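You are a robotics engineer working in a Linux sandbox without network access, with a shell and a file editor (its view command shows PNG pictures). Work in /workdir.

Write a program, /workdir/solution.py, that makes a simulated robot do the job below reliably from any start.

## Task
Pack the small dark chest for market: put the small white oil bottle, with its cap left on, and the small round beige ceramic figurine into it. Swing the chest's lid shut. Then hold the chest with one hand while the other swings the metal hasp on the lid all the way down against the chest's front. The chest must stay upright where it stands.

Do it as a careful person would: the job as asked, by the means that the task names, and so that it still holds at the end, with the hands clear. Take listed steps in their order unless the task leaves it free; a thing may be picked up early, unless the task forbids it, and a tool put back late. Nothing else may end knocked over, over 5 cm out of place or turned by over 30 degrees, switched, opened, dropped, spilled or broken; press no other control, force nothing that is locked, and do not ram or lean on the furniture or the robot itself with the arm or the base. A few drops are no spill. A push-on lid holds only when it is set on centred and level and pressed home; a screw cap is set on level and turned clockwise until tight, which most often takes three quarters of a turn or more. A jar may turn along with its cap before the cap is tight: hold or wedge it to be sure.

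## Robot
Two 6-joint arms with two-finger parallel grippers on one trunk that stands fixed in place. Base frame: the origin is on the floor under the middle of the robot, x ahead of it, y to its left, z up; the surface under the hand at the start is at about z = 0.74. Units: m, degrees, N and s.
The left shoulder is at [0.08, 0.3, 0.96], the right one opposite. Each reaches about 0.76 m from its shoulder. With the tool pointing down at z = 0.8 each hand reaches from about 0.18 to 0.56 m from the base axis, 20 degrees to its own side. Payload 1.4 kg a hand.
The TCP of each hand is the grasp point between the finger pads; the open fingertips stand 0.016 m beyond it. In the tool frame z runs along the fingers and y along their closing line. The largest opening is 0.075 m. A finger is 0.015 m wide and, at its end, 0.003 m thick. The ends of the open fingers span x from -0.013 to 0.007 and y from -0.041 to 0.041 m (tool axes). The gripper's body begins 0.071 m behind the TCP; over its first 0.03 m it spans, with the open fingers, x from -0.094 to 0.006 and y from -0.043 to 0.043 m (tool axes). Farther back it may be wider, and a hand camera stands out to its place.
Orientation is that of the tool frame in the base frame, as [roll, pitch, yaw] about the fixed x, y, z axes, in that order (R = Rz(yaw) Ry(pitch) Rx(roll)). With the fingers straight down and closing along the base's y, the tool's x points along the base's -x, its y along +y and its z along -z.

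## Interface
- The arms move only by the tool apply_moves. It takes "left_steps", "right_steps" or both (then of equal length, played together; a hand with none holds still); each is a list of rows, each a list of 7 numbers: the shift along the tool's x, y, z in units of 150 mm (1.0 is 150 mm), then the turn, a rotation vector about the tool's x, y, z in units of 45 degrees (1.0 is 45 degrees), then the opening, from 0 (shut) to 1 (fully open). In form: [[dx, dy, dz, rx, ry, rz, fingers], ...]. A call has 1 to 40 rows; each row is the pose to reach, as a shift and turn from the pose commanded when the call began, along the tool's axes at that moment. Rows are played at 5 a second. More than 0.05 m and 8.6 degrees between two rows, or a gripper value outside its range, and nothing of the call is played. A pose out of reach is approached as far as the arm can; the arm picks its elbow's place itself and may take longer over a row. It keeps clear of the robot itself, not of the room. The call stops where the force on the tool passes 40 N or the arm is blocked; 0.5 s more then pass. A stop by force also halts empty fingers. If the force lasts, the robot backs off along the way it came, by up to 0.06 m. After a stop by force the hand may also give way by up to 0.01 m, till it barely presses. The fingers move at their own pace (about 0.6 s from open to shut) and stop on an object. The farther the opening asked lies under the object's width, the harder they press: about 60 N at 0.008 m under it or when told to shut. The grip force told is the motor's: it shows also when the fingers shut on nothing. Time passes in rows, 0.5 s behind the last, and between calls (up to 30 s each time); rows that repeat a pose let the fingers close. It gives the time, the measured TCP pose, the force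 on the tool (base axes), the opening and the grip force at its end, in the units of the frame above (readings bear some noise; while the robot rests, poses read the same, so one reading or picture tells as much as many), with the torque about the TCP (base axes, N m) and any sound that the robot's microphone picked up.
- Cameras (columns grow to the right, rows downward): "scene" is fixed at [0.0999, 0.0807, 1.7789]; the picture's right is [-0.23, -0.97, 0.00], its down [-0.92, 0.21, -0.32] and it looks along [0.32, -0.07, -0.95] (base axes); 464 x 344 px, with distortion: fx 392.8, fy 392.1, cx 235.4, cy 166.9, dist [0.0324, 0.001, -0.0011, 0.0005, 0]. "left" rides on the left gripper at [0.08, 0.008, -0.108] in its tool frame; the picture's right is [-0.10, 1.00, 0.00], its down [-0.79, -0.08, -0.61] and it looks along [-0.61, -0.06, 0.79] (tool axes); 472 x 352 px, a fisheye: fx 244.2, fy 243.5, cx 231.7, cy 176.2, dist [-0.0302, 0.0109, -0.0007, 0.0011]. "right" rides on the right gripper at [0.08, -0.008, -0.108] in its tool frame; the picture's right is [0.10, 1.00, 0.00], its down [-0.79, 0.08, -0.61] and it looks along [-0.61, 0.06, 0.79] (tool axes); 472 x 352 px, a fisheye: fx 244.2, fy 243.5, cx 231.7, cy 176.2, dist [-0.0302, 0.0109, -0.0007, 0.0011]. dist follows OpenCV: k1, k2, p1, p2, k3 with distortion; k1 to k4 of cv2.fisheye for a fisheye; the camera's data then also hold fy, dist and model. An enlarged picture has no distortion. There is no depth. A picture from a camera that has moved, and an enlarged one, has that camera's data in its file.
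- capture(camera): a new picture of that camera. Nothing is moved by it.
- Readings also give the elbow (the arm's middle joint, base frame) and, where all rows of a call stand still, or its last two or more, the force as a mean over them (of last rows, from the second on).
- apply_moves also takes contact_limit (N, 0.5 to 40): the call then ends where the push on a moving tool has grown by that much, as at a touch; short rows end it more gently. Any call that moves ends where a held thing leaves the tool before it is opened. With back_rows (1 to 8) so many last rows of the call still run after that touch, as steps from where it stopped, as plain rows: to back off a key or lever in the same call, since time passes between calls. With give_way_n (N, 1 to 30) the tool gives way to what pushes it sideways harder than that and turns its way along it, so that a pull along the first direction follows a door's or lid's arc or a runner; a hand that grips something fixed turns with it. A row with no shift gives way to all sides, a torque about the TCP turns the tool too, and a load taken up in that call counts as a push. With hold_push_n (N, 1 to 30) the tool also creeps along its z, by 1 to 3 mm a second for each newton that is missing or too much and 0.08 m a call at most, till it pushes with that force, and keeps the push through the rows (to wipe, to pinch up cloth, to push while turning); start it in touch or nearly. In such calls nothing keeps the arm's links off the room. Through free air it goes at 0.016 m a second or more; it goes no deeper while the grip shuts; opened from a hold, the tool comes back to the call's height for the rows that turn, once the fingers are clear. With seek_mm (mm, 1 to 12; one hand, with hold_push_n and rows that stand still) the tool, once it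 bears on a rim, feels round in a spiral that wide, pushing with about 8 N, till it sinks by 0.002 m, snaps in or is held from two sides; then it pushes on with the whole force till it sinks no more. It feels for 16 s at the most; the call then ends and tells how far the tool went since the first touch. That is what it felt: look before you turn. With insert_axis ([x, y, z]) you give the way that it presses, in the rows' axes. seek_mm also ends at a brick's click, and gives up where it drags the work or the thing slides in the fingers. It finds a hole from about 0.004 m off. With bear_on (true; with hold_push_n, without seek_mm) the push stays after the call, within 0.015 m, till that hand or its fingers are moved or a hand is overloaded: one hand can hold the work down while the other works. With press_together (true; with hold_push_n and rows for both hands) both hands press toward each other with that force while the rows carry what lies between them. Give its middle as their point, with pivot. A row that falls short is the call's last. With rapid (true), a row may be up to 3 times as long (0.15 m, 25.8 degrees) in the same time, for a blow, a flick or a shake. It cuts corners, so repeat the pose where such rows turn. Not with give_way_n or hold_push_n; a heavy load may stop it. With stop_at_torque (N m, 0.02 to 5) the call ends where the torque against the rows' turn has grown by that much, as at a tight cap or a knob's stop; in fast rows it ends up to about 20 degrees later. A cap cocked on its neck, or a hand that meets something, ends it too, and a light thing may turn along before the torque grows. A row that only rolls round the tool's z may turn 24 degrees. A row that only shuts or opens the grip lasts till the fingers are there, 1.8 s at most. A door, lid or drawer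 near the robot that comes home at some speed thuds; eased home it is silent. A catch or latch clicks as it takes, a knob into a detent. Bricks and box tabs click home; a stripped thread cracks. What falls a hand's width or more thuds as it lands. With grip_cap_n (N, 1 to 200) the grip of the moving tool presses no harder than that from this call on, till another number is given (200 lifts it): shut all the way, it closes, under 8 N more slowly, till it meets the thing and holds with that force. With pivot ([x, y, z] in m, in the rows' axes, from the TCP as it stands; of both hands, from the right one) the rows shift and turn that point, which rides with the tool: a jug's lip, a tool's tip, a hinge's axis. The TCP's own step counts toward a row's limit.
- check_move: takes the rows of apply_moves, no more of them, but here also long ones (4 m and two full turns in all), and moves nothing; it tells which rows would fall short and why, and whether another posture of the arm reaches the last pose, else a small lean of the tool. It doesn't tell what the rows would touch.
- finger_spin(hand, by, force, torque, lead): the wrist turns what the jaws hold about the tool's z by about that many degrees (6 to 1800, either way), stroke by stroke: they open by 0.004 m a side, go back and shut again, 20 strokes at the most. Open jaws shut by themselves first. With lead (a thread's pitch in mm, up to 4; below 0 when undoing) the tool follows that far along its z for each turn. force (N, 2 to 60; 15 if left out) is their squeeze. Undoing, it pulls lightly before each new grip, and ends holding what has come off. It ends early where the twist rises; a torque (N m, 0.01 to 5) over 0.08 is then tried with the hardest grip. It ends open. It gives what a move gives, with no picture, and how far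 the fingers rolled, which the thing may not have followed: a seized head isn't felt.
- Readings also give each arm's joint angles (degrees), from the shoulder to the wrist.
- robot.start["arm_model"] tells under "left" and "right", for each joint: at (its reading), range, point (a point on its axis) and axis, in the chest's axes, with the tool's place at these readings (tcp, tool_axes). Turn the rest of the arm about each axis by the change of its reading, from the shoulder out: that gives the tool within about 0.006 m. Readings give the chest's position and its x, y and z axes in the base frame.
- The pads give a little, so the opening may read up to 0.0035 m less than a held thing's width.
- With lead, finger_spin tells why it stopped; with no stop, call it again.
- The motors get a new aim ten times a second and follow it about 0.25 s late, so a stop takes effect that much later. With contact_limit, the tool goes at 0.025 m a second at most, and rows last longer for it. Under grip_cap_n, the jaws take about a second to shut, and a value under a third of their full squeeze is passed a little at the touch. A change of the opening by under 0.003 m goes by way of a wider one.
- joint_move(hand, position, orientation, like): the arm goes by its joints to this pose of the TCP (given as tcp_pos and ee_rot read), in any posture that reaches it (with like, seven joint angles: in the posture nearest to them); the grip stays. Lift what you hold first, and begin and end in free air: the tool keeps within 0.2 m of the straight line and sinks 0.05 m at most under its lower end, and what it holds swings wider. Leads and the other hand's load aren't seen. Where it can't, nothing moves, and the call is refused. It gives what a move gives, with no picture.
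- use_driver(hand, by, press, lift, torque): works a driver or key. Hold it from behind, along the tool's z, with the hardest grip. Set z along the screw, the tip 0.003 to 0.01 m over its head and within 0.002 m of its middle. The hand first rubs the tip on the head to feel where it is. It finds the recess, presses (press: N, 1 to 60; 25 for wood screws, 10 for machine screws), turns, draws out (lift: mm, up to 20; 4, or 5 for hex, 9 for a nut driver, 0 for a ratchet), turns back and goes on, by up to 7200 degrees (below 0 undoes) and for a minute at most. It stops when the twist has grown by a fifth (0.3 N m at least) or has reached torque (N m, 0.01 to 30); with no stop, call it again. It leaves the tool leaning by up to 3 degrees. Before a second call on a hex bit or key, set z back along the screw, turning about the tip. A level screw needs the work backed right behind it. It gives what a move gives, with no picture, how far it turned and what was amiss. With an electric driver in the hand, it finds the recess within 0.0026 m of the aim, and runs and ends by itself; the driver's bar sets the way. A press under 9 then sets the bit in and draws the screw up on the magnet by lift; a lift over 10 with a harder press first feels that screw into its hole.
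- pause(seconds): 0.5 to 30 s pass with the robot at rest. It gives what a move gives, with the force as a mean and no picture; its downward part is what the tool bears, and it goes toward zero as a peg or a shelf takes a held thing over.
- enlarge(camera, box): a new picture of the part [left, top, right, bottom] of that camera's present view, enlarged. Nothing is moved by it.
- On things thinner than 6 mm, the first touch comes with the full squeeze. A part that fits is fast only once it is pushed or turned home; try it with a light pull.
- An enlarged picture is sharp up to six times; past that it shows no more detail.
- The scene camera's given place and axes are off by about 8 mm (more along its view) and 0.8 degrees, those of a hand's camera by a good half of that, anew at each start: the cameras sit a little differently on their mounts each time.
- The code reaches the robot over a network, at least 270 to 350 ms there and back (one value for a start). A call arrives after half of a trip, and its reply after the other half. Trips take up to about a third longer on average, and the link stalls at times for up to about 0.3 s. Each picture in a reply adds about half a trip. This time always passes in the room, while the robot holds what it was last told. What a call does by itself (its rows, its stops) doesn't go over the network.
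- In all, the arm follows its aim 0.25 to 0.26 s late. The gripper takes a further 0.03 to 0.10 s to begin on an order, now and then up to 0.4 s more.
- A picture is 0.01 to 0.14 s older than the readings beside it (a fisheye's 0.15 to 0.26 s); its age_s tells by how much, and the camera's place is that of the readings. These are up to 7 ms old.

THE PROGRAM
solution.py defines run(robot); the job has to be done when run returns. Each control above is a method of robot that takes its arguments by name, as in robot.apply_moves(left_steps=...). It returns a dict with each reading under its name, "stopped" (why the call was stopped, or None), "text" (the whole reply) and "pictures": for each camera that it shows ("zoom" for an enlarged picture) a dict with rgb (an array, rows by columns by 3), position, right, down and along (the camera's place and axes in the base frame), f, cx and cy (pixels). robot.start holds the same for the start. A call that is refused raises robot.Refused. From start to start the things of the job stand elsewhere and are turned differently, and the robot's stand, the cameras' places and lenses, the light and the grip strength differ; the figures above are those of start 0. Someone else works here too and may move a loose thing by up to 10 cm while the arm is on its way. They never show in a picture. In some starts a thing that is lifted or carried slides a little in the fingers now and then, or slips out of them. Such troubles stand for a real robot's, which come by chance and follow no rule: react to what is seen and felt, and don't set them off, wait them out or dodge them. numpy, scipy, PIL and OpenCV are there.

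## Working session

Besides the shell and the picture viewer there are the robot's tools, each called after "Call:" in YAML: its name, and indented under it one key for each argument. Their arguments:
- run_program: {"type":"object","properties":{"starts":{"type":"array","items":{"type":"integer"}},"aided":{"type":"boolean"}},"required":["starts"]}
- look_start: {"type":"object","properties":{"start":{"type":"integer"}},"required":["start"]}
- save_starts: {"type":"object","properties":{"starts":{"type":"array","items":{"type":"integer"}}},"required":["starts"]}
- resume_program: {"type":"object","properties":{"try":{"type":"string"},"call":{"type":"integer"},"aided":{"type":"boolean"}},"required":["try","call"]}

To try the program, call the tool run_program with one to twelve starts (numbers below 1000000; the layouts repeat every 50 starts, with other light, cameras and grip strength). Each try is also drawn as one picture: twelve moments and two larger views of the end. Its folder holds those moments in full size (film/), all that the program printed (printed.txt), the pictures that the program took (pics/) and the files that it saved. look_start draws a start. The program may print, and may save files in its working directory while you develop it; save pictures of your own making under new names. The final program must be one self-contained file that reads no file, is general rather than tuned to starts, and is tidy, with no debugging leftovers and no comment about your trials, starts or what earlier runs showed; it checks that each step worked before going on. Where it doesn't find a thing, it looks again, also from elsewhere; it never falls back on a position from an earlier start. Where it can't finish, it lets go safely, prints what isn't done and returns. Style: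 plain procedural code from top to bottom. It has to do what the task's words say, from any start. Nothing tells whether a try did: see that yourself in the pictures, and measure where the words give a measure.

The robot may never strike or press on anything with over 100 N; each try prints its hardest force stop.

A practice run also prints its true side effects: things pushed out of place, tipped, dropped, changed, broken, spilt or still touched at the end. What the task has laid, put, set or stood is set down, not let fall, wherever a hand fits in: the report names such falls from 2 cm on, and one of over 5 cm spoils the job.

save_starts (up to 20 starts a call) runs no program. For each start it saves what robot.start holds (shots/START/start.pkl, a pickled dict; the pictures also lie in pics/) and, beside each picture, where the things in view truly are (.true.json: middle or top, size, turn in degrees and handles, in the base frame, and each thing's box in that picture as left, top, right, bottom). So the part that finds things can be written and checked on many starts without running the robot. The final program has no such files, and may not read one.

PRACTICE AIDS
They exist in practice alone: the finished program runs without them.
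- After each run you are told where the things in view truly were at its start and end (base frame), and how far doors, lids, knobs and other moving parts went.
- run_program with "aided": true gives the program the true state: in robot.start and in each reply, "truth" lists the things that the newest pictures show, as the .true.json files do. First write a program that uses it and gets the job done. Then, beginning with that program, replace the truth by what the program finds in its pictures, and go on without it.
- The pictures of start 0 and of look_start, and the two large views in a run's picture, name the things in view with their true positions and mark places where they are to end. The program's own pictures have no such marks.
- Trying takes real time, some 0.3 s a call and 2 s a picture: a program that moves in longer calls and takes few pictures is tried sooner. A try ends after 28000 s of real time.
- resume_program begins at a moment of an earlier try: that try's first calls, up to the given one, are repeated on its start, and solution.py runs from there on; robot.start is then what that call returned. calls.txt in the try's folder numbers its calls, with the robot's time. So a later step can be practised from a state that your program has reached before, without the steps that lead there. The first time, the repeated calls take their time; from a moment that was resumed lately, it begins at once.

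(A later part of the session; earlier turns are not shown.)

```bash
cd /workdir; sed -n 480,930p solution.py
```

```text
def wrist_points(hand, pose):
    """Points on the motor that stands out from the wrist when the tool is at this pose."""
    motor = [(-out, 0.032 * np.cos(a), 0.032 * np.sin(a)) for out in np.linspace(0.035, 0.095, 5) for a in np.radians(range(0, 360, 20))]
    return out_of(pose, WRIST_IN_TOOL + motor @ yaw(joints_for(hand, pose)[5]))


def read_pose(reading, hand):
    return np.array(reading[hand + "_tcp_pos"], float), Rotation.from_euler("xyz", reading[hand + "_ee_rot"], degrees=True).as_matrix()


def true_pose(rig, hand):
    """The hand's reading, corrected by how far off its camera last found it."""
    (position, axes), (shift, swing) = read_pose(rig.reading, hand), rig.drift[hand]
    return position + shift, axes @ swing


def as_read(rig, hand, pose):
    """What the hand will read when it truly is at this pose."""
    shift, swing = rig.drift[hand]
    return pose[0] - shift, pose[1] @ swing.T


def strain(rig, hand, pose):
    """A cost that grows as a pose stretches the arm or brings a joint near its limit or the hand's camera near the robot's body."""
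    pose = as_read(rig, hand, pose)
    joints, camera = joints_for(hand, pose), out_of(pose, CAMERA_IN_TOOL)
    body = 500 * max(camera[0] - BODY_FRONT, camera[2] - BODY_TOP)
    room = np.array([*np.minimum(joints - LOWEST, HIGHEST - joints), joints[2] - LEAST_BEND, body])
    return 0.08 * np.exp(-room / 6).sum() + (room.min() < 0)


def shortfall(rig, hand, pose):
    """How far from a pose the limits of the joints leave the hand."""
    pose = as_read(rig, hand, pose)
    return apart(pose, pose_for(hand, np.clip(joints_for(hand, pose), LOWEST, HIGHEST)))[0]


def within_reach(rig, hand, pose, pivot=(0, 0, 0)):
    """The pose, with the fingers raised or lowered about a point of the tool as far as the arm needs to reach it."""
    leans, axis = range(-60, 51, 3), unit(np.cross(pose[0] - ARM_BASE * [1, SIDE[hand], 1], UP))
    poses = [turned(pose, lean * axis, out_of(pose, pivot)) for lean in leans]
    return poses[np.argmin([strain(rig, hand, leaning) + 0.002 * abs(lean) for lean, leaning in zip(leans, poses)])]


def in_steps(paths, step, angle):
    """Paths of equal length, cut alike into steps no longer than given, without their first poses."""
    steps = {hand: [] for hand in paths}
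    for legs in zip(*(zip(path, path[1:]) for path in paths.values())):
        count = max(1, int(np.ceil(max(max(np.divide(apart(*leg), (step, angle))) for leg in legs))))
        for hand, (start, end) in zip(paths, legs):
            swing = turn_of(start[1].T @ end[1])
            steps[hand] += [(start[0] + part * (end[0] - start[0]), start[1] @ turn(part * swing))
                            for part in np.arange(1, count + 1) / count]
    return steps


def against_friction(rig, hand, poses):
    """Commands for these poses, with each joint led ahead by what it trails in the direction in which it turns."""
    joints = joints_for(hand, read_pose(rig.reading, hand))
    lead = np.clip(joints_for(hand, rig.command[hand]) - joints, -TRAIL - 1, TRAIL + 1)
    commands = [rig.command[hand]]
    for pose in poses:
        before, joints = joints, np.clip(joints_for(hand, as_read(rig, hand, pose)), LOWEST, HIGHEST)
        lead = np.clip(lead + 3 * (joints - before), np.minimum(lead, -TRAIL), np.maximum(lead, TRAIL))
        commands.append(pose_for(hand, joints + lead))
    return commands


def play(rig, commands, **options):
    """Send commands, one per row; a move that is stopped or falls short is a setback."""
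    for hand, poses in commands.items():
        steps = [seen_from(rig.command[hand], pose) for pose in poses]
        rows = [[*shift / 0.15, *turn_of(axes) / 45, rig.opening[hand] / FULL_OPENING] for shift, axes in steps]
        options[hand + "_steps"] = np.array(rows).tolist()
    rig.reading = rig.robot.apply_moves(**options)
    trouble = rig.reading["stopped"]
    for hand, poses in commands.items():
        rig.command[hand], reached = poses[-1], read_pose(rig.reading, hand)
        short = re.search(hand + r" hand out of reach.*\(row (\d+):.*short by ([\d.]+) m", rig.reading["text"])
        if short and float(short[2]) < 0.002 and apart(poses[int(short[1]) - 1], poses[-1])[0] < 0.002:
            rig.command[hand] = poses[-1][0], reached[1]  # The arm has given up only the turn, and still aims at the place.
        elif f"{hand} hand out of reach" in rig.reading["text"] and apart(reached, poses[-1])[0] > 0.012:
            trouble = trouble or f"the {hand} hand does not reach that far"
    if trouble:
        rig.command.update({hand: read_pose(rig.reading, hand) for hand in commands})
        if "left the tool" in trouble:
            rig.load = None
        raise Setback(f"a move ended early: {trouble}")


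def move(rig, paths, step=FAST):
    """Move one hand or both along straight legs, by about step in each row; where the arm needs it, the fingers lean."""
    poses = in_steps({hand: [true_pose(rig, hand)] + path for hand, path in paths.items()}, step, 220 * step)
    for hand in paths:
        poses[hand] = [pose if shortfall(rig, hand, pose) < 0.006 else within_reach(rig, hand, pose) for pose in poses[hand]]
    commands = in_steps({hand: against_friction(rig, hand, poses[hand]) for hand in paths}, 0.048, 8.4)
    for first in range(0, len(next(iter(commands.values()))), 38):
        play(rig, {hand: part + part[-1:] for hand in paths for part in [commands[hand][first:first + 38]]})


def go(rig, hand, path, step=FAST, tolerance=0.004):
    """Move one hand, then make up for what it is still short of the last pose."""
    move(rig, {hand: path}, step)
    for _ in range(3):
        distance, angle = apart(true_pose(rig, hand), path[-1])
        if distance < tolerance and angle < 600 * tolerance:
            break
        move(rig, {hand: path[-1:]}, SLOW)
    if apart(true_pose(rig, hand), path[-1])[0] > 0.012:
        raise Setback(f"the {hand} hand does not get to where it is sent")


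def set_fingers(rig, hand, opening, **options):
    rig.opening[hand] = min(opening, FULL_OPENING)
    play(rig, {hand: [rig.command[hand]] * 6}, **options)
    return rig.reading[hand + "_opening"]


def off_shoulder(hand, pose):
    """The pose, moved outwards where it comes too near the arm's own shoulder."""
    away = (pose[0] - ARM_BASE * [1, SIDE[hand], 1]) * [1, 1, 0]
    return shifted(pose, unit(away) * max(SHOULDER_ROOM - np.linalg.norm(away), 0))


def route(rig, hand, goal, height):
    """A way to the goal that rises to this height and, where it comes near the chest, keeps in front of the open lid."""
    start, chest = true_pose(rig, hand), rig.chest or AHEAD
    ends = np.maximum(into(chest, [start[0], goal[0]]), [-9, -9, height])
    in_front = np.clip(ends, [-9, -0.17, 0], [-0.03, 0.17, 9])
    needed = (ends[:, 0] > -0.03) & (np.ptp(in_front[:, 1]) > 0.03)
    points = out_of(chest, [ends[0], *in_front[needed], ends[1]])
    parts = np.append(0, np.cumsum(np.linalg.norm(np.diff(points, axis=0), axis=1) + 1e-6))
    way = [(point, start[1] @ turn(part / parts[-1] * turn_of(start[1].T @ goal[1]))) for point, part in zip(points, parts)]
    way = way[:1] + in_steps({hand: way}, 0.06, 20)[hand]
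    if max(abs(joints_for(hand, pose)[5]) for pose in way) > HIGHEST[5] + 20:  # The shortest turn would wind the wrist past its stop.
        joints = np.linspace(joints_for(hand, start), joints_for(hand, goal), len(way))
        way = [(pose[0], pose_for(hand, row)[1]) for pose, row in zip(way, joints)]
    return [within_reach(rig, hand, off_shoulder(hand, pose)) for pose in way] + [goal]


def rest_pose(hand):
    """Out of the scene camera's view, high over the table."""
    return np.array([0.22, 0.52 * SIDE[hand], TABLE + 0.22]), aim(45 * SIDE[hand], 20)


def rest(rig, hand):
    if apart(true_pose(rig, hand), rest_pose(hand))[0] > 0.05:
        move(rig, {hand: route(rig, hand, rest_pose(hand), 0.22)})


def start_afresh(rig, hand):
    """Command the hand, in free air, to where it is, so that later rows count from a known pose."""
    here = rig.reading
    with suppress(rig.robot.Refused):
        rig.reading = rig.robot.joint_move(hand=hand, position=list(here[hand + "_tcp_pos"]), orientation=list(here[hand + "_ee_rot"]),
                                           like=list(here[hand + "_joint angles"]))
        rig.command[hand] = read_pose(here, hand)


# ---------------------------------------------------------------- looking

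def as_truly_taken(rig, camera, picture, reading):
    """A picture whose camera was placed by this reading, with that camera put where it now truly is."""
    if camera == "scene":
        return taken_from(picture, chain(rig.mount[camera], camera_frame(picture)))
    in_tool = chain(rig.mount[camera], seen_from(read_pose(reading, camera), camera_frame(picture)))
    return taken_from(picture, chain(true_pose(rig, camera), in_tool))


def whole_view(rig, camera):
    return as_truly_taken(rig, camera, rig.robot.capture(camera=camera)["pictures"][camera], rig.reading)


def close_view(rig, camera, centre, radius):
    lens = as_truly_taken(rig, camera, rig.robot.start["pictures"][camera], rig.robot.start)
    size = np.array(lens["rgb"].shape[1::-1])
    half = min(lens["f"] * np.arctan2(radius, np.linalg.norm(centre - lens["position"])), size[1] / 2 - 1)
    middle = np.clip(project(lens, centre), half, size - half)
    box = [int(edge) for edge in (*(middle - half), *(middle + half))]
    return as_truly_taken(rig, camera, rig.robot.enlarge(camera=camera, box=box)["pictures"]["zoom"], rig.reading)


def behind_hand(rig, camera, picture, also=()):
    """What a hand itself hides from its camera."""
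    if camera == "scene":
        return cover(picture, [], 0)
    opening = rig.reading[camera + "_opening"]
    parts = [finger_points(opening, 1), finger_points(opening, -1), palm_points(), *also]
    return cover(picture, [out_of(true_pose(rig, camera), part) for part in parts], 0.8)


def calibrate(rig, hand):
    """Find how the hand's camera sits on its mount from where it sees the open fingers against the table."""
    side, best = SIDE[hand], 0.0
    outline = finger_outline(FULL_OPENING)
    for place in (None, (-0.02, 0.24 * side, 0.22), (0.0, 0.3 * side, 0.2), (-0.04, 0.17 * side, 0.22)):
        if place is None:
            picture, tool = rig.robot.start["pictures"][hand], read_pose(rig.robot.start, hand)
        else:
            view = within_reach(rig, hand, chain(rig.chest, (np.array(place), aim(10 * side, 5))))
            move(rig, {hand: route(rig, hand, view, 0.22)})
            picture, tool = rig.robot.capture(camera=hand)["pictures"][hand], read_pose(rig.reading, hand)
        image = lightness(picture)
        _, pose, _ = search(picture, image, lambda eye: outline, [tool], 24, 2)[0]
        pose = shifted(tool, out_of(pose, [0, 0, -0.02]) - out_of(tool, [0, 0, -0.02]))
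        for reach in (10, 4):
            pose, share, _ = fit(picture, image, lambda eye: outline, pose, tool, picture["position"], 0.005, 0.4, reach)
        if share > best:
            best, rig.mount[hand] = share, seen_from(pose, tool)
        if best > 0.88:
            break
    rest(rig, hand)
    if best < 0.6:
        raise Setback(f"the {hand} camera does not make out its fingers")


def look_around(rig, look, views):
    """What look finds with the scene camera or, while it gives None, with a hand's camera from one of these (hand, pose) views."""
    found = look("scene")
    for hand, view in views:
        view = within_reach(rig, hand, view)
        if found is None and strain(rig, hand, view) < 0.5:
            move(rig, {hand: route(rig, hand, view, 0.22)})
            if rig.chest:
                sight_chest(rig, hand)
            found = look(hand)
            rest(rig, hand)
    return found


def overlooks():
    """Views from high over the table's near edge, clear of the chest wherever it stands."""
    return [(hand, (np.array([x, y * side, TABLE + 0.31]), aim(-turn_in * side, 38)))
            for x, y, turn_in in ((0.32, 0.24, 48), (0.33, 0.08, 15)) for hand, side in SIDE.items()]


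def correct_hand(rig, hand, tool):
    """Note that the hand truly is at this pose."""
    read = read_pose(rig.reading, hand)
    rig.drift[hand] = tool[0] - read[0], read[1].T @ tool[1]


def locate_chest(rig, camera):
    """Locate the chest and its lid with one camera: near where it was last seen, else anywhere ahead. Gives None if that fails.

    The chest stands level on the table, so how far it seems not to is put down to the camera's mount or the hand's readings.
    """
    def ranked_fits(picture, guesses, lids, span, stride):
        image, hidden, fits = lightness(picture), behind_hand(rig, camera, picture), []
        spreads = (0.02, 0.02, 0.015), (0.8, 0.8, 10) if camera == "scene" else (4, 4, 10)
        for lid in lids:
            outline = partial(chest_outline, lid=lid)
            for _, pose, guess in search(picture, image, outline, guesses, span, stride, hidden)[:4]:
                pose = stood_like(picture, pose, guess, [0, 0, 0.1])
                fits.append((*fit(picture, image, outline, pose, pose, pose[0], *spreads, 2 * stride, hidden), lid))
        return sorted(fits, key=lambda result: -result[1] * result[2] * (1.15 if result[3] == rig.lid else 1)) + [(guesses[0], 0, 0, 0)]

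    for anywhere in (not rig.chest, True):
        guess = rig.chest
        if anywhere:
            picture = whole_view(rig, camera)
            guesses = [(AHEAD[0] + [x, y, 0], yaw(angle)) for x in (-0.1, 0.1) for y in (-0.2, 0.0, 0.2) for angle in range(-60, 61, 10)]
            guess = levelled(ranked_fits(picture, guesses, {rig.lid, LID_OPEN}, int(0.12 * picture["f"]), 2)[0][0])
        picture = close_view(rig, camera, out_of(guess, [0.02, 0, 0.1]), 0.15)
        (seen, share, hits, lid), *others = ranked_fits(picture, [guess], (LID_OPEN, 90, 80, 70, 0), 24, 4)
        lid_is_clear = all(share * hits > 1.15 * other[1] * other[2] for other in others if bool(other[3]) != bool(lid))
        if share > 0.62 and hits > 40 and lid_is_clear:
            if camera == "scene":
                rig.chest, rig.mount[camera] = levelled(seen), chain(levelled(seen), seen_from(seen, rig.mount[camera]))
            else:
                rig.chest = rig.chest or levelled(turned(seen, turn_between(seen[1][:, 2], UP), picture["position"]))
                correct_hand(rig, camera, chain(rig.chest, seen_from(seen, true_pose(rig, camera))))
            rig.lid = lid
            return rig.chest
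    return None


def find_chest(rig):
    if not look_around(rig, partial(locate_chest, rig), overlooks()):
        raise Setback("the chest is not to be seen")


def hasp_looks_down(rig, camera):
    """Whether no other angle of the hasp fits a camera's picture better than flat against the front; None if it cannot tell."""
    if not locate_chest(rig, camera):
        return None
    picture = close_view(rig, camera, out_of(rig.chest, [-DEPTH - 0.01, 0, 0.125]), 0.06)
    behind, _, above = into(rig.chest, picture["position"]) - [-DEPTH, 0, RIM]
    if behind > 0.2 * above:
        return None
    image, hidden, angles = lightness(picture), behind_hand(rig, camera, picture), np.arange(0, HASP_OPEN + 1, 1.5)
    poses = [chain(rig.chest, hasp_frame(rig.lid, angle)) for angle in angles]
    found = [search(picture, np.dstack([image, -image]), hasp_outline, [pose], 2, 2, hidden) for pose in poses]
    scores = np.array([best[0][0] if best else 0.0 for best in found])
    return rig.lid == 0 and scores[angles < HASP_DOWN].max() > scores.max() - 0.3


def sight_chest(rig, hand):
    """Correct the hand's readings by where its camera sees the chest. Tells whether it did see it."""
    tool = true_pose(rig, hand)
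    outside = abs(into(rig.chest, out_of(tool, CAMERA_IN_TOOL)) - RIM / 2 * UP) - [DEPTH, WIDTH, RIM / 2]
    if np.linalg.norm(np.maximum(outside, 0)) < NEAREST_VIEW:
        return False
    outline, picture = partial(chest_outline, lid=rig.lid), whole_view(rig, hand)
    load = [out_of(rig.load.pose, part) for part in thing_parts(rig.load.thing)] if rig.load and rig.load.hand == hand else []
    image, hidden, eye = lightness(picture), behind_hand(rig, hand, picture, load), picture["position"]
    guesses = [turned(rig.chest, roll * unit(rig.chest[0] + 0.1 * UP - eye), eye) for roll in (-4, 0, 4)]
    poses = [rig.chest] + [pose for _, pose, _ in search(picture, image, outline, guesses, 66, 3, hidden)]
    fits = [fit(picture, image, outline, pose, rig.chest, tool[0], 0.012, 4, 8, hidden) for pose in poses]
    pose, share, hits = max(fits, key=lambda result: result[1] * result[2])
    tool = chain(rig.chest, seen_from(pose, tool))
    distance, angle = apart(read_pose(rig.reading, hand), tool)
    if share < 0.4 + np.dot(apart(true_pose(rig, hand), tool), (2, 0.012)) or hits < 22 or distance > 0.08 or angle > 20:
        return False
    correct_hand(rig, hand, tool)
    return True


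def must_sight_chest(rig, hand):
    """Sight the chest, if need be from further back and with the camera looking lower."""
    tool = true_pose(rig, hand)
    for back in (0.0, 0.03, 0.06):
        if back:
            move(rig, {hand: [within_reach(rig, hand, chain(tool, (-back * UP, turn([0, 300 * back, 0]))))]}, CARRY)
        if sight_chest(rig, hand):
            return
    raise Setback(f"the {hand} camera does not see the chest where it should be")


def settle(rig, hand, pose, step=CARRY, tolerance=0.004):
    """Go to a pose near the chest, and correct it for as long as the hand's camera finds the hand well off."""
    for _ in range(3):
        go(rig, hand, [pose], step, tolerance)
        sight_chest(rig, hand)
        if apart(true_pose(rig, hand), pose)[0] < tolerance + 0.003:
            return


def through_opening(rig, picture):
    """True where the picture looks into the open chest."""
    rim = [(x, y, RIM) for x in np.linspace(-1, 1, 5) * (DEPTH - WALL - 0.002) for y in np.linspace(-1, 1, 5) * (WIDTH - WALL - 0.002)]
    return cover(picture, [out_of(rig.chest, rim)], 0) & ~cover(picture, [out_of(rig.chest, chest_parts(rig.lid)[1])], 0)


def sight_thing(rig, camera, thing, guesses, leeway, depth_spread, turn_spread, inside=False, least_share=LIKELY_SHARE):
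    """The thing's pose in a close view, within about leeway of one of the guesses, or None if it is not there.

    Inside the chest, only what shows through its opening counts.
    """
    outline, middle = partial(thing_outline, thing=thing), [0, 0, thing.height / 2]
    centre = np.mean([out_of(guess, middle) for guess in guesses], 0)
    picture = close_view(rig, camera, centre, 0.055 + leeway)
    image, hidden = contrasts(picture, thing), behind_hand(rig, camera, picture)
    if inside:
        hidden |= ~through_opening(rig, picture)
    span = int(leeway * picture["f"] / np.linalg.norm(centre - picture["position"]))
    fits = []
    for _, pose, guess in [(0, guesses[0], guesses[0])] + search(picture, image, outline, guesses, span, 3, hidden)[:4]:
        for reach in (12, 5):
            pose, share, hits = fit(picture, image, outline, pose, guess, out_of(guess, middle),
                                    (leeway, leeway, depth_spread), turn_spread, reach, hidden)
        fits.append((pose, share, hits))
    pose, share, hits = max(fits, key=lambda result: result[1] * result[2])
    return pose if share > least_share and hits > (18 if inside else 28) else None


def above_table(thing, pose):
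    """The shift by which a thing at this pose would hover over the table."""
    return (out_of(pose, np.vstack(thing_parts(thing)))[:, 2].min() - TABLE) * UP


def resting_poses(thing, mark_at):
    """The ways in which the thing can rest, upright first; mark_at tells where its coloured mark is if that is at a given height."""
    lying = [yaw(angle) @ turn([0, tilt, 0]) for tilt in thing.lying for angle in range(0, 360, 20)]
    poses = [(TABLE * UP - thing.mark[1] * axes[:, 2], axes) for axes in [np.eye(3)] + lying]
    return [shifted(pose, mark_at(-above_table(thing, pose)[2]) - TABLE * UP) for pose in poses]


def is_upright(pose):
    return pose[1][2, 2] > 0.7


def at_rest(thing, pose):
    """The pose, turned about the place of the grip until the thing stands upright or lies with its own x pointing down."""
    tilt = min(thing.lying, key=lambda tilt: abs(np.cos(np.radians(tilt)) - pose[1][2, 2]))
    axes = np.eye(3) if is_upright(pose) else yaw(heading_of(pose[1][:, 2])) @ turn([0, tilt, 0])
    return out_of(pose, thing.grip_height * UP) - thing.grip_height * axes[:, 2], axes


def is_inside(rig, thing, pose):
    return bool(np.all(abs(into(rig.chest, out_of(pose, thing.height / 2 * UP))[:2]) < [DEPTH + 0.008, WIDTH + 0.008]))


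def look_where_put(rig, camera, thing):
    """The thing's pose if one camera sees it standing where it was let go in the chest, or None."""
    spot = out_of(rig.seen[thing.name][1], thing.height / 2 * UP)
    return sight_thing(rig, camera, thing, [(np.array([*spot[:2], TABLE + FLOOR]), np.eye(3))], 0.015, 0.003, 3, inside=True)


def look_inside(rig, camera, thing):
    """The thing's pose anywhere in the open chest as one camera sees it, or None."""
    guesses = resting_poses(thing, lambda height: out_of(rig.chest, [0, 0, FLOOR + height]))
    pose = sight_thing(rig, camera, thing, guesses[:1], 0.05, 0.003, 3, inside=True, least_share=SURE_SHARE)
    return pose or sight_thing(rig, camera, thing, guesses[1:], 0.05, 0.005, (5, 5, 8), inside=True, least_share=SURE_SHARE)


def look_for(rig, camera, thing):
    """The thing's pose on the table as one camera sees it, or None."""
    picture = whole_view(rig, camera)
    distance = np.linalg.norm(into(rig.chest, picture["position"]) - thing.mark[1] * UP)
    on_chest = cover(picture, [out_of(rig.chest, part) for part in chest_parts(rig.lid)], 0)
    checked = 0
    for pixel in spots(unlike(picture, thing), thing.mark[0] * picture["f"] / distance):
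        guesses = resting_poses(thing, lambda height: at_height(picture, sight_line(picture, pixel), TABLE + height))
        on_table = 0.2 < guesses[0][0][0] < 0.8 and apart(guesses[0], rig.chest)[0] < 0.45
        if on_table and not on_chest[pixel[1], pixel[0]] and checked < 6:
            checked += 1
            pose = sight_thing(rig, camera, thing, guesses, 0.02, 0.012, (1, 1, 8), least_share=SURE_SHARE)
            if pose and not is_inside(rig, thing, pose):
                return at_rest(thing, shifted(pose, -above_table(thing, pose)))
    return None


def find_thing(rig, thing):
    """Look for the thing with the scene camera, then with the hands' cameras from a few places; once lifted, it may be in the chest."""
    was_put_in = thing.name in rig.seen and is_inside(rig, *rig.seen[thing.name])

    def look(camera):
        pose = look_for(rig, camera, thing)
        return look_inside(rig, camera, thing) if pose is None and thing.name in rig.lifted else pose

    views = [(hand, chain(rig.chest, (np.array([x, y * side, 0.22]), aim(-turn_in * side, 0))))
             for x, y, turn_in in ((-0.01, 0.0, 80), (-0.1, 0.17, 0), (0.0, 0.26, 0)) for hand, side in SIDE.items()]
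    pose = look_around(rig, partial(look_where_put, rig, thing=thing), views[:2]) if was_put_in else None
    pose = pose or look_around(rig, look, views)
    if pose:
        rig.seen[thing.name] = thing, pose
        rig.first_seen.setdefault(thing.name, pose[0])
    elif was_put_in:
        print(f"the {thing.name} was let go in the chest and is nowhere outside it, but the walls hide it")
    else:
        raise Setback(f"the {thing.name} is not to be seen")
    return rig.seen[thing.name][1]


# ---------------------------------------------------------------- choosing grips and places

def overlap(rig, points, margin, apart_from):
    """How far sets of points (in the chest's frame) would have to rise to clear the table, the open chest and the other thing.

    Whatever stands there is taken as wider by the margin.
```

```bash
cd /workdir; sed -n 930,1373p solution.py
```

```text
    Whatever stands there is taken as wider by the margin.
    """
    x, y, z = np.moveaxis(points, -1, 0)
    beside = abs(y) < WIDTH + margin
    hollow = (abs(x) < DEPTH - WALL - margin) & (abs(y) < WIDTH - WALL - margin)
    height = np.where(hollow, FLOOR, RIM * (beside & (abs(x) < DEPTH + margin)))
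    lid = RIM + (x - DEPTH + margin) / np.tan(np.radians(LID_OPEN - 90))
    hasp = np.interp(x + margin, [0.077, 0.105], [0.249, 0.278])
    lid = np.minimum(lid, np.where(abs(y) < HASP_HALF_WIDTH + margin, hasp, 0.24))
    height = np.where(beside & (x > DEPTH - margin) & (x < 0.115 + margin), lid, height)
    for thing, pose in rig.seen.values():
        if thing is not apart_from:
            pose = seen_from(rig.chest, pose)
            radii, levels = np.vstack(thing.rings).T
            for level in np.linspace(0.015, thing.height, 6):
                centre, radius = out_of(pose, [0, 0, level]), np.interp(level - 0.007, levels, radii)
                near = np.hypot(x - centre[0], y - centre[1]) < radius + margin
                height = np.where(near, np.maximum(height, centre[2] + radius * np.hypot(*pose[1][:2, 2])), height)
    return (height - z).max(-1)


def hand_points(opening):
    camera = [(x, y, z) for x in (0.065, 0.1) for y in (-0.025, 0.025) for z in (-0.095, -0.135)]
    return np.vstack([finger_points(opening, 1), finger_points(opening, -1), palm_points(), camera])


def plan_release(rig, hand, thing, held, opening):
    """The tool's pose in which a thing held like this comes nearest to standing on the chest's floor, with a cost.

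    The thing goes to its own spot, unless something is in the way there.
    """
    body = out_of(held, np.vstack(thing_parts(thing))[::2])
    points = np.vstack([hand_points(opening + RELEASE), body])
    upright = turn(turn_between(aim(0, 30) @ held[1][:, 2], UP)) @ aim(0, 30)
    shifts = np.array([(x, y, 0) for x in np.arange(-0.016, 0.009, 0.004) for y in np.arange(-0.004, 0.009, 0.004)])
    best = np.inf, None
    for spot, extra in ((thing.spot, 0), (thing.spot * [1, -1.3], 0.04)):
        for heading, lean in product((0, -5, 5, -10, 10, *range(20, 91, 14), *range(-20, -91, -14)), (0, -4, 4, -8, 8, -12, 12)):
            axes = yaw(heading) @ turn([0, -lean, 0]) @ upright
            middle = axes @ out_of(held, [0, 0, thing.height / 2])
            position = np.array([*spot - middle[:2], FLOOR - (body @ axes.T)[:, 2].min()])
            way_in = [chain(rig.chest, (position + height * UP, axes)) for height in (0.01, 0.08)]
            cost = extra + 0.0006 * abs(lean) + 0.02 * (lean / thing.most_lean) ** 4
            cost += strain(rig, hand, way_in[0]) + 0.3 * strain(rig, hand, way_in[1])
            if cost < best[0]:
                wrist = into(rig.chest, wrist_points(hand, chain(rig.chest, (position, axes))))
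                placed = np.vstack([out_of((position, axes), points), wrist]) + shifts[:, None]
                falls = [np.maximum(overlap(rig, placed, margin, thing), 0) for margin in (0.0025, 0.006)]
                costs = cost + 0.7 * falls[0] + 0.3 * falls[1] + 0.3 * np.linalg.norm(shifts, axis=1)
                choice = costs.argmin()
                if costs[choice] < best[0]:
                    best = costs[choice], chain(rig.chest, (position + shifts[choice] + falls[0][choice] * UP, axes))
    return best


def crowding(rig, hand, pose, points, thing):
    """A cost for how close the wrist and these points of the tool come to the table, the chest or the other thing."""
    placed = into(rig.chest, np.vstack([out_of(pose, points), wrist_points(hand, pose)]))
    return sum(cost * (overlap(rig, placed, margin, thing) > 0) for margin, cost in ((0.004, 0.5), (0.012, 0.02), (0.025, 0.005)))


def outward(hand, point):
    return heading_of(point - ARM_BASE * [1, SIDE[hand], 1])


def plan_set_down(rig, hand, thing, held, near):
    """The tool's pose in which a thing held like this stands on the table, near a point or where it first stood, with a cost.

    Where the hand cannot stand it up, it is laid crosswise to the arm: from there it can.
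    """
    body = out_of(held, np.vstack(thing_parts(thing))[::2])
    points = np.vstack([hand_points(thing.grip_width + CLEARANCE), body])
    slant = np.degrees(np.arctan2(-held[1][0, 2], -held[1][2, 2]))
    spots = [near[:2] + shift for shift in ((0, 0), (0.02, 0.045), (0.02, -0.045))] + [rig.first_seen[thing.name][:2]]
    best = np.inf, None
    for lean, spot, swing in product((0, 8, thing.most_lean, thing.lying[0]), spots, range(-105, 106, 15)):
        cost = 0.001 * lean + 0.00005 * abs(swing) if lean < 45 else 0.15 + 0.001 * abs(abs(swing) - 90)
        cost += 0.1 * np.linalg.norm(spot - near[:2])
        if cost < best[0]:
            axes = aim(outward(hand, np.append(spot, 0)) + swing, slant - lean * np.sign(slant))
            middle = axes @ out_of(held, [0, 0, thing.height / 2])
            pose = np.array([*spot - middle[:2], TABLE - (body @ axes.T)[:, 2].min()]), axes
            cost += strain(rig, hand, pose)
            if cost < best[0]:
                best = min(best, (cost + crowding(rig, hand, shifted(pose, 0.002 * UP), points, thing), pose), key=lambda option: option[0])
    return best


def grip_on(thing, place, heading, tilt):
    """The tool's pose for a grip, given in the thing's frame; on a lying thing it is raised for the fingertips to clear the table."""
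    axes = place[1] @ aim(heading, tilt)
    grip = out_of(place, [0, 0, thing.grip_height]) - axes @ PADS, axes
    lowest = (out_of(grip, hand_points(thing.grip_width + CLEARANCE)) - above_table(thing, place))[:, 2].min()
    return shifted(grip, np.clip(TABLE + 0.003 - lowest, 0, 0.008) * UP)


def plan_grip(rig, thing, place, hands):
    """The hand and the pose with which the thing is best picked up: to go into the chest if it stands, else to be stood up.

    A hand that keeps missing it gives way to the other.
    """
    points = hand_points(thing.grip_width + CLEARANCE)
    middle, hover = out_of(place, [0, 0, thing.height / 2]), above_table(thing, place)
    options = []
    for hand, tilt in product(hands, range(25, 56, 5) if is_upright(place) else (62, 70, 78, 86, 100, 115, 130, -50, -60, -70, -85)):
        if is_upright(place):
            later, _ = plan_release(rig, hand, thing, seen_from(grip_on(thing, place, 0, tilt), place), thing.grip_width)
            headings = [(outward(hand, middle) + swing, 0.00005 * abs(swing)) for swing in range(-75, 76, 15)]
        else:
            later, _ = plan_set_down(rig, hand, thing, seen_from(grip_on(thing, place, 180 * (tilt < 0), tilt), place), middle)
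            headings = [(180 * (tilt < 0) + lean, 0.001 * abs(lean)) for lean in range(-24, 25, 8)]
        for heading, cost in headings:
            grip = grip_on(thing, place, heading, tilt)
            cost += later + strain(rig, hand, grip) + crowding(rig, hand, shifted(grip, -hover), points, thing)
            if cost < 0.5:
                options.append((cost + 0.005 * rig.misses[hand] ** 3, hand, grip))
    if not options:
        raise Setback(f"no hand can get at the {thing.name}")
    return min(options, key=lambda option: option[0])[1:]


def easiest(rig, hand, path_for, headings, tilts):
    """Of the paths for these headings (towards the other arm) and tilts, the easiest for the arm; earlier ones are preferred."""
    options = []
    for rank, heading in enumerate(headings):
        for order, tilt in enumerate(tilts):
            path = [chain(rig.chest, pose) for pose in path_for(SIDE[hand], aim(-SIDE[hand] * heading, tilt))]
            options.append((max(strain(rig, hand, pose) for pose in path) + 0.004 * (rank + order), path))
    return min(options, key=lambda option: option[0])


def pushing_lid(side, axes):
    """Shut fingers reach behind the lid's side edge and push it over."""
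    points = [out_of(lid_frame(angle), [-0.075, WIDTH * side, 0.036]) for angle in LID_ANGLES]
    points[0] = points[0] + [0.028, 0, 0]
    return [(point - axes @ [0, 0, -0.012], axes) for point in points]


def lowering_lid(side, axes):
    """Shut fingers, laid flat under the raised hasp, go ahead of the pushed lid, take its weight and let it down."""
    axes = axes @ yaw(-90 * side)
    angles = [*np.minimum(LID_ANGLES - 9, 70), *range(40, -11, -5)]
    points = [out_of(hasp_frame(angle, HASP_OPEN), [0.002, 0, -0.038]) for angle in angles]
    return [(point - axes @ [-0.017, -0.005 * side, 0.004], axes) for point in points + [points[-1] + [0, 0.06 * side, 0]]]


def holding_chest(side, axes):
    """Open fingers over the chest's top back corner: one lies against the back wall, the other on the lid."""
    axes = min((axes @ yaw(roll) for roll in range(-90, 91, 2)), key=lambda rolled: abs(rolled[:, 0] @ unit(np.array([-0.038, 0, 0.065]))))
    fingers = sorted((finger_points(FULL_OPENING, finger) @ axes.T for finger in (1, -1)), key=lambda points: points[:, 2].mean())
    position = np.array([DEPTH, side * (WIDTH - 0.025), RIM]) - fingers[0][np.argmin(side * fingers[0][:, 1])]
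    along, above = np.array(LID_SECTION).T
    for _ in range(2):
        lower, upper = (points[abs(points[:, 1]) < WIDTH] for points in (fingers[0] + position, fingers[1] + position))
        position[0] += DEPTH - lower[:, 0].min()
        position[2] += (RIM + 0.001 + np.interp(DEPTH - upper[:, 0], along, above) - upper[:, 2]).max()
    return [(position + shift, axes) for shift in ([0.025, 0.06 * side, 0.025], [0.02, 0, 0.02], [-0.002, 0, 0], [-0.003, 0, -0.015])]


def swinging_hasp(side, axes):
    """Shut fingers come down on the hasp's end, lead it most of the way round its pivot and draw back out of its slot."""
    points = [out_of(hasp_frame(0, angle), [-0.003, 0, -0.038]) for angle in range(125, 34, -15)]
    points = [points[0] + 0.035 * UP, *points, points[-1] + [-0.012, 0, 0.018], points[-1] + [-0.04, 0, 0.02]]
    return [(point - axes @ TIP, axes) for point in points]


def pressing_hasp(side, axes):
    """The fingers' slanted edge takes the hasp's lip the rest of the way, against the chest's front."""
    *lips, home = (out_of(hasp_frame(0, angle), [-HASP_LIP, 0, -HASP_LENGTH]) for angle in (45, 30, 15, 0))
    return [(point - axes @ [-0.017, 0, 0.004], axes) for point in (home + [-0.047, 0, 0.006], *lips, home)]


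def plan_closing(rig, front, back):
    """The cost and the paths for shutting the lid and the hasp with one hand in front of the chest and the other at its back."""
    plans = {"push": easiest(rig, back, pushing_lid, (65, 75, 55, 45), (70, 80, 60, 90, 50)),
             "hold": easiest(rig, back, holding_chest, (70, 80, 60, 50, 40), (80, 90, 70, 60)),
             "lower": easiest(rig, front, lowering_lid, (48, 56, 40, 64), (85, 77, 70)),
             "swing": easiest(rig, front, swinging_hasp, (35, 25, 45, 55, 65), (58, 50, 66, 42)),
             "press": easiest(rig, front, pressing_hasp, (35, 25, 45, 55, 65), (55, 62, 70, 50))}
    return SimpleNamespace(cost=sum(cost for cost, _ in plans.values()), front=front, back=back,
                           **{name: path for name, (_, path) in plans.items()})


# ---------------------------------------------------------------- the job

def get_ready(rig):
    """Clear the scene camera's view, find the chest, learn how the hands' cameras sit and find the two things."""
    move(rig, {hand: [shifted(true_pose(rig, hand), (TABLE + 0.2 - true_pose(rig, hand)[0][2]) * UP), rest_pose(hand)] for hand in SIDE})
    find_chest(rig)
    for hand in SIDE:
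        calibrate(rig, hand)
    for thing in (BOTTLE, FIGURINE):
        find_thing(rig, thing)


def pick_up(rig, thing, place):
    """Come down on the thing in stages, sighting it anew at each, then grip it and lift it a little."""
    hand, grip = plan_grip(rig, thing, place, SIDE)
    rig.opening[hand] = thing.grip_width + CLEARANCE
    rig.misses[hand] += 1
    move(rig, {hand: route(rig, hand, within_reach(rig, hand, shifted(grip, 0.1 * UP)), 0.2)})
    sight_chest(rig, hand)
    mark = out_of(place, thing.mark[1] * UP)
    guesses = [pose for pose in resting_poses(thing, lambda height: [*mark[:2], TABLE + height]) if apart(pose, place)[1] < 35]
    guesses = [shifted(pose, height * UP) for height in (0, -0.025, 0.025) for pose in guesses]
    place = sight_thing(rig, hand, thing, guesses, 0.045, 0.008, (2, 2, 8))
    if place is None:
        raise Setback(f"the {thing.name} is no longer where it was seen")
    hover = above_table(thing, place)
    rig.drift[hand] = shifted(rig.drift[hand], -hover)
    place = at_rest(thing, shifted(place, -hover))
    rig.seen[thing.name] = thing, place
    _, grip = plan_grip(rig, thing, place, [hand])
    for height in (0.035, 0.0):
        go(rig, hand, [shifted(grip, height * UP)], CARRY)
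        seen = sight_thing(rig, hand, thing, [place], 0.015, 0.006, 2)
        if seen is None:
            raise Setback(f"the {thing.name} is no longer where it was seen")
        grip, place = shifted(grip, out_of(seen, [0, 0, thing.grip_height]) - out_of(place, [0, 0, thing.grip_height])), seen
    go(rig, hand, [grip], SLOW, 0.002)
    held = seen_from(true_pose(rig, hand), place)
    width = set_fingers(rig, hand, 0.0, grip_cap_n=GRIP_FORCE)
    if abs(width - thing.grip_width) > 0.009:
        set_fingers(rig, hand, thing.grip_width + CLEARANCE)
        raise Setback(f"the fingers closed to {1000 * width:.0f} mm, which does not fit the {thing.name}")
    rig.load = SimpleNamespace(hand=hand, thing=thing, pose=shifted(held, [0, -out_of(held, [0, 0, thing.grip_height])[1], 0]))
    rig.lifted.add(thing.name)
    move(rig, {hand: [shifted(grip, 0.03 * UP)]}, SLOW)
    check_load(rig)
    rig.misses = dict.fromkeys(SIDE, 0)


def check_load(rig):
    """Make sure that the fingers still hold their thing, and see how it now sits in them."""
    load = rig.load
    if rig.reading[load.hand + "_opening"] < 0.004:
        rig.load = None
        raise Setback(f"the {load.thing.name} has slipped out of the fingers")
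    tool = true_pose(rig, load.hand)
    seen = sight_thing(rig, load.hand, load.thing, [chain(tool, load.pose)], 0.008, 0.006, 2.5)
    if seen is not None:
        load.pose = seen_from(tool, seen)


def let_go(rig, opening):
    """Open the fingers and take the hand straight up and away."""
    load, tool = rig.load, true_pose(rig, rig.load.hand)
    rig.seen[load.thing.name], rig.load = (load.thing, chain(tool, load.pose)), None
    set_fingers(rig, load.hand, opening)
    move(rig, {load.hand: [shifted(tool, 0.1 * UP)]}, 0.01)
    rest(rig, load.hand)


def set_down(rig):
    """Put the held thing back on the table, upright if the hand can."""
    hand, thing = rig.load.hand, rig.load.thing
    near = out_of(rig.seen[thing.name][1], thing.height / 2 * UP)
    _, release = plan_set_down(rig, hand, thing, rig.load.pose, near)
    height = 0.11 if apart(true_pose(rig, hand), release)[0] < 0.11 else 0.24
    move(rig, {hand: route(rig, hand, shifted(release, 0.03 * UP), height)}, CARRY)
    sight_chest(rig, hand)
    check_load(rig)
    _, release = plan_set_down(rig, hand, thing, rig.load.pose, near)
    go(rig, hand, route(rig, hand, shifted(release, 0.02 * UP), true_pose(rig, hand)[0][2] - TABLE), 0.01)
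    go(rig, hand, [shifted(release, -0.003 * UP)], 0.003)
    let_go(rig, thing.grip_width + CLEARANCE)


def put_in(rig):
    """Carry the held thing over the opening, lower it to the chest's floor and let go."""
    hand, thing = rig.load.hand, rig.load.thing
    width = rig.reading[hand + "_opening"]
    _, release = plan_release(rig, hand, thing, rig.load.pose, width)
    base = chain(release, rig.load.pose)[0][2] - TABLE
    above = within_reach(rig, hand, shifted(release, (RIM + 0.045 - base) * UP), rig.load.pose[0])
    move(rig, {hand: route(rig, hand, above, above[0][2] - TABLE)}, CARRY)
    must_sight_chest(rig, hand)
    settle(rig, hand, within_reach(rig, hand, shifted(release, (RIM + 0.03 - base) * UP), rig.load.pose[0]), 0.01)
    check_load(rig)
    _, release = plan_release(rig, hand, thing, rig.load.pose, width)
    for height in (RIM + 0.012 - base, 0.08):
        settle(rig, hand, within_reach(rig, hand, shifted(release, height * UP), rig.load.pose[0]), 0.01, 0.003)
    for height in (0.04, 0.012):
        go(rig, hand, [shifted(release, height * UP)], 0.01, 0.003)
        sight_chest(rig, hand)
    go(rig, hand, [release], SLOW, 0.003)
    let_go(rig, rig.reading[hand + "_opening"] + RELEASE)


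def pack(rig, thing):
    """Go on until the thing is seen in the chest; one that has fallen over is stood up first."""
    for _ in range(5):
        if rig.load is None:
            find_chest(rig)
            place = find_thing(rig, thing)
            if is_inside(rig, thing, place):
                return
            pick_up(rig, thing, place)
        if is_upright(rig.seen[thing.name][1]):
            put_in(rig)
        else:
            set_down(rig)
    raise Setback(f"the {thing.name} is not in the chest")


def choose_roles(rig):
    plan = min((plan_closing(rig, *hands) for hands in (("right", "left"), ("left", "right"))), key=lambda plan: plan.cost)
    return plan


def along_chest(rig, pose, shift):
    return shifted(pose, rig.chest[1] @ shift)


def shut_lid(rig):
    """If the lid is open, one hand pushes it over and the other takes its weight and lets it down."""
    find_chest(rig)
    if rig.lid == 0:
        return
    plan = choose_roles(rig)
    front, back = plan.front, plan.back
    for hand, first, shifts in ((back, plan.push[0], ([0.01, 0.1 * SIDE[back], 0.02], [0.01, 0.04 * SIDE[back], 0.0])),
                                (front, plan.lower[0], ([-0.06, 0.03 * SIDE[front], 0.0],))):
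        rig.opening[hand] = 0.0
        for shift in shifts:
            staging = within_reach(rig, hand, along_chest(rig, first, shift))
            move(rig, {hand: route(rig, hand, staging, 0.2) if shift is shifts[0] else [staging]})
            must_sight_chest(rig, hand)
        go(rig, hand, [first], CARRY)
    move(rig, {back: plan.push[1:], front: plan.lower[1:len(plan.push)]}, SLOW)
    move(rig, {back: [along_chest(rig, plan.push[-1], [0.02, 0.1 * SIDE[back], 0.02])]})
    move(rig, {front: plan.lower[len(plan.push):-5]}, SLOW)
    move(rig, {front: plan.lower[-5:-2]}, CREEP)
    move(rig, {front: plan.lower[-2:]}, CARRY)
    for hand in SIDE:
        rest(rig, hand)
    find_chest(rig)
    if rig.lid:
        raise Setback("the lid is still open")


def bear_on(rig, hand, pose, direction, depths, give):
    """Move on from a pose step by step, until the chest is felt to hold the hand back by give."""
    for depth in depths:
        move(rig, {hand: [shifted(pose, depth * direction)]}, SLOW)
        if depth - (true_pose(rig, hand)[0] - pose[0]) @ direction > give:
            return True
    return False


def take_hold(rig, hand, path):
    """Lay the open fingers over the chest's corner, bear down on it and close them lightly."""
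    go(rig, hand, path[2:3], SLOW)
    if not bear_on(rig, hand, path[3], -UP, (0.0, 0.008, 0.016, 0.024), 0.01):
        raise Setback(f"the {hand} hand does not come to bear on the chest")
    set_fingers(rig, hand, HOLD_OPENING, grip_cap_n=HOLD_FORCE)


def leave_hold(rig, hand, path):
    """Open the fingers and go back the way they came."""
    set_fingers(rig, hand, FULL_OPENING)
    move(rig, {hand: path[1::-1]}, CARRY)


def lead_hasp(rig, hand, swing, press):
    """Swing the hasp down and press it against the front, a little more firmly at each new try."""
    move(rig, {hand: swing[1:-2]}, SLOW)
    move(rig, {hand: swing[-2:]}, SLOW)
    go(rig, hand, press[:1], CARRY)
    sight_chest(rig, hand)
    move(rig, {hand: press[:-1]}, 0.004)
    bear_on(rig, hand, press[-1], rig.chest[1][:, 0], np.arange(-0.003, 0.01, 0.002), 0.003 + 0.001 * rig.misses[hand])
    rig.misses[hand] += 1
    move(rig, {hand: press[:1]}, CARRY)


def swing_hasp(rig):
    """Once the lid is seen shut, hold the chest with one hand while the other swings the hasp down."""
    shut_lid(rig)
    plan = choose_roles(rig)
    front, back = plan.front, plan.back
    rig.opening = {front: 0.0, back: FULL_OPENING}
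    move(rig, {back: route(rig, back, plan.hold[0], 0.22)})
    must_sight_chest(rig, back)
    try:
        settle(rig, back, plan.hold[1])
        move(rig, {front: route(rig, front, within_reach(rig, front, along_chest(rig, plan.swing[0], [-0.03, 0, 0])), 0.22)})
        must_sight_chest(rig, front)
        settle(rig, front, plan.swing[0])
        take_hold(rig, back, plan.hold)
        lead_hasp(rig, front, plan.swing, plan.press)
    finally:
        leave_hold(rig, back, plan.hold)
    for hand in SIDE:
        rest(rig, hand)
    if not look_around(rig, partial(hasp_looks_down, rig), overlooks()):
        raise Setback("the hasp is not seen to lie against the chest's front")


def back_off(rig):
    """After a setback, take the hands up and out of the way; one that carries something stays high near the chest."""
    for hand in SIDE:
        tool = true_pose(rig, hand)
        if rig.load and rig.load.hand == hand:
            move(rig, {hand: [within_reach(rig, hand, shifted(tool, (TABLE + 0.25 - tool[0][2]) * UP))]}, CARRY)
        else:
            if tool[1][2, 2] > -0.6 and strain(rig, hand, chain(tool, (-0.04 * UP, np.eye(3)))) < 0.5:
                move(rig, {hand: [chain(tool, (-0.04 * UP, np.eye(3)))]}, CARRY)
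            rest(rig, hand)
        start_afresh(rig, hand)


def give_up(rig):
    """Set down whatever is held and take the hands away."""
    for step in (back_off, set_down, back_off):
        try:
            if rig.load or step is back_off:
                step(rig)
        except (Setback, rig.robot.Refused) as setback:
            print(f"letting go: {setback}")


def run(robot):
    rig = SimpleNamespace(robot=robot, reading=robot.start, chest=None, lid=LID_OPEN, seen={}, first_seen={}, lifted=set(), load=None,
                          command={hand: read_pose(robot.start, hand) for hand in SIDE},
                          opening=dict.fromkeys(SIDE, FULL_OPENING), misses=dict.fromkeys(SIDE, 0),
                          drift={hand: (np.zeros(3), np.eye(3)) for hand in SIDE},
                          mount={camera: (np.zeros(3), np.eye(3)) for camera in (*SIDE, "scene")})
    steps = [("finding the things", get_ready, ()), ("packing the bottle", pack, (BOTTLE,)), ("packing the figurine", pack, (FIGURINE,)),
             ("shutting the lid", shut_lid, ()), ("swinging the hasp down", swing_hasp, ())]
    for number, (name, step, arguments) in enumerate(steps):
        for attempt in range(ATTEMPTS):
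            try:
                if attempt:
                    back_off(rig)
                step(rig, *arguments)
                break
            except (Setback, robot.Refused) as setback:
                print(f"{name}: {setback}")
        else:
            give_up(rig)
            print("Not done:", ", ".join(name for name, _, _ in steps[number:]))
            return
    print("Done.")
```

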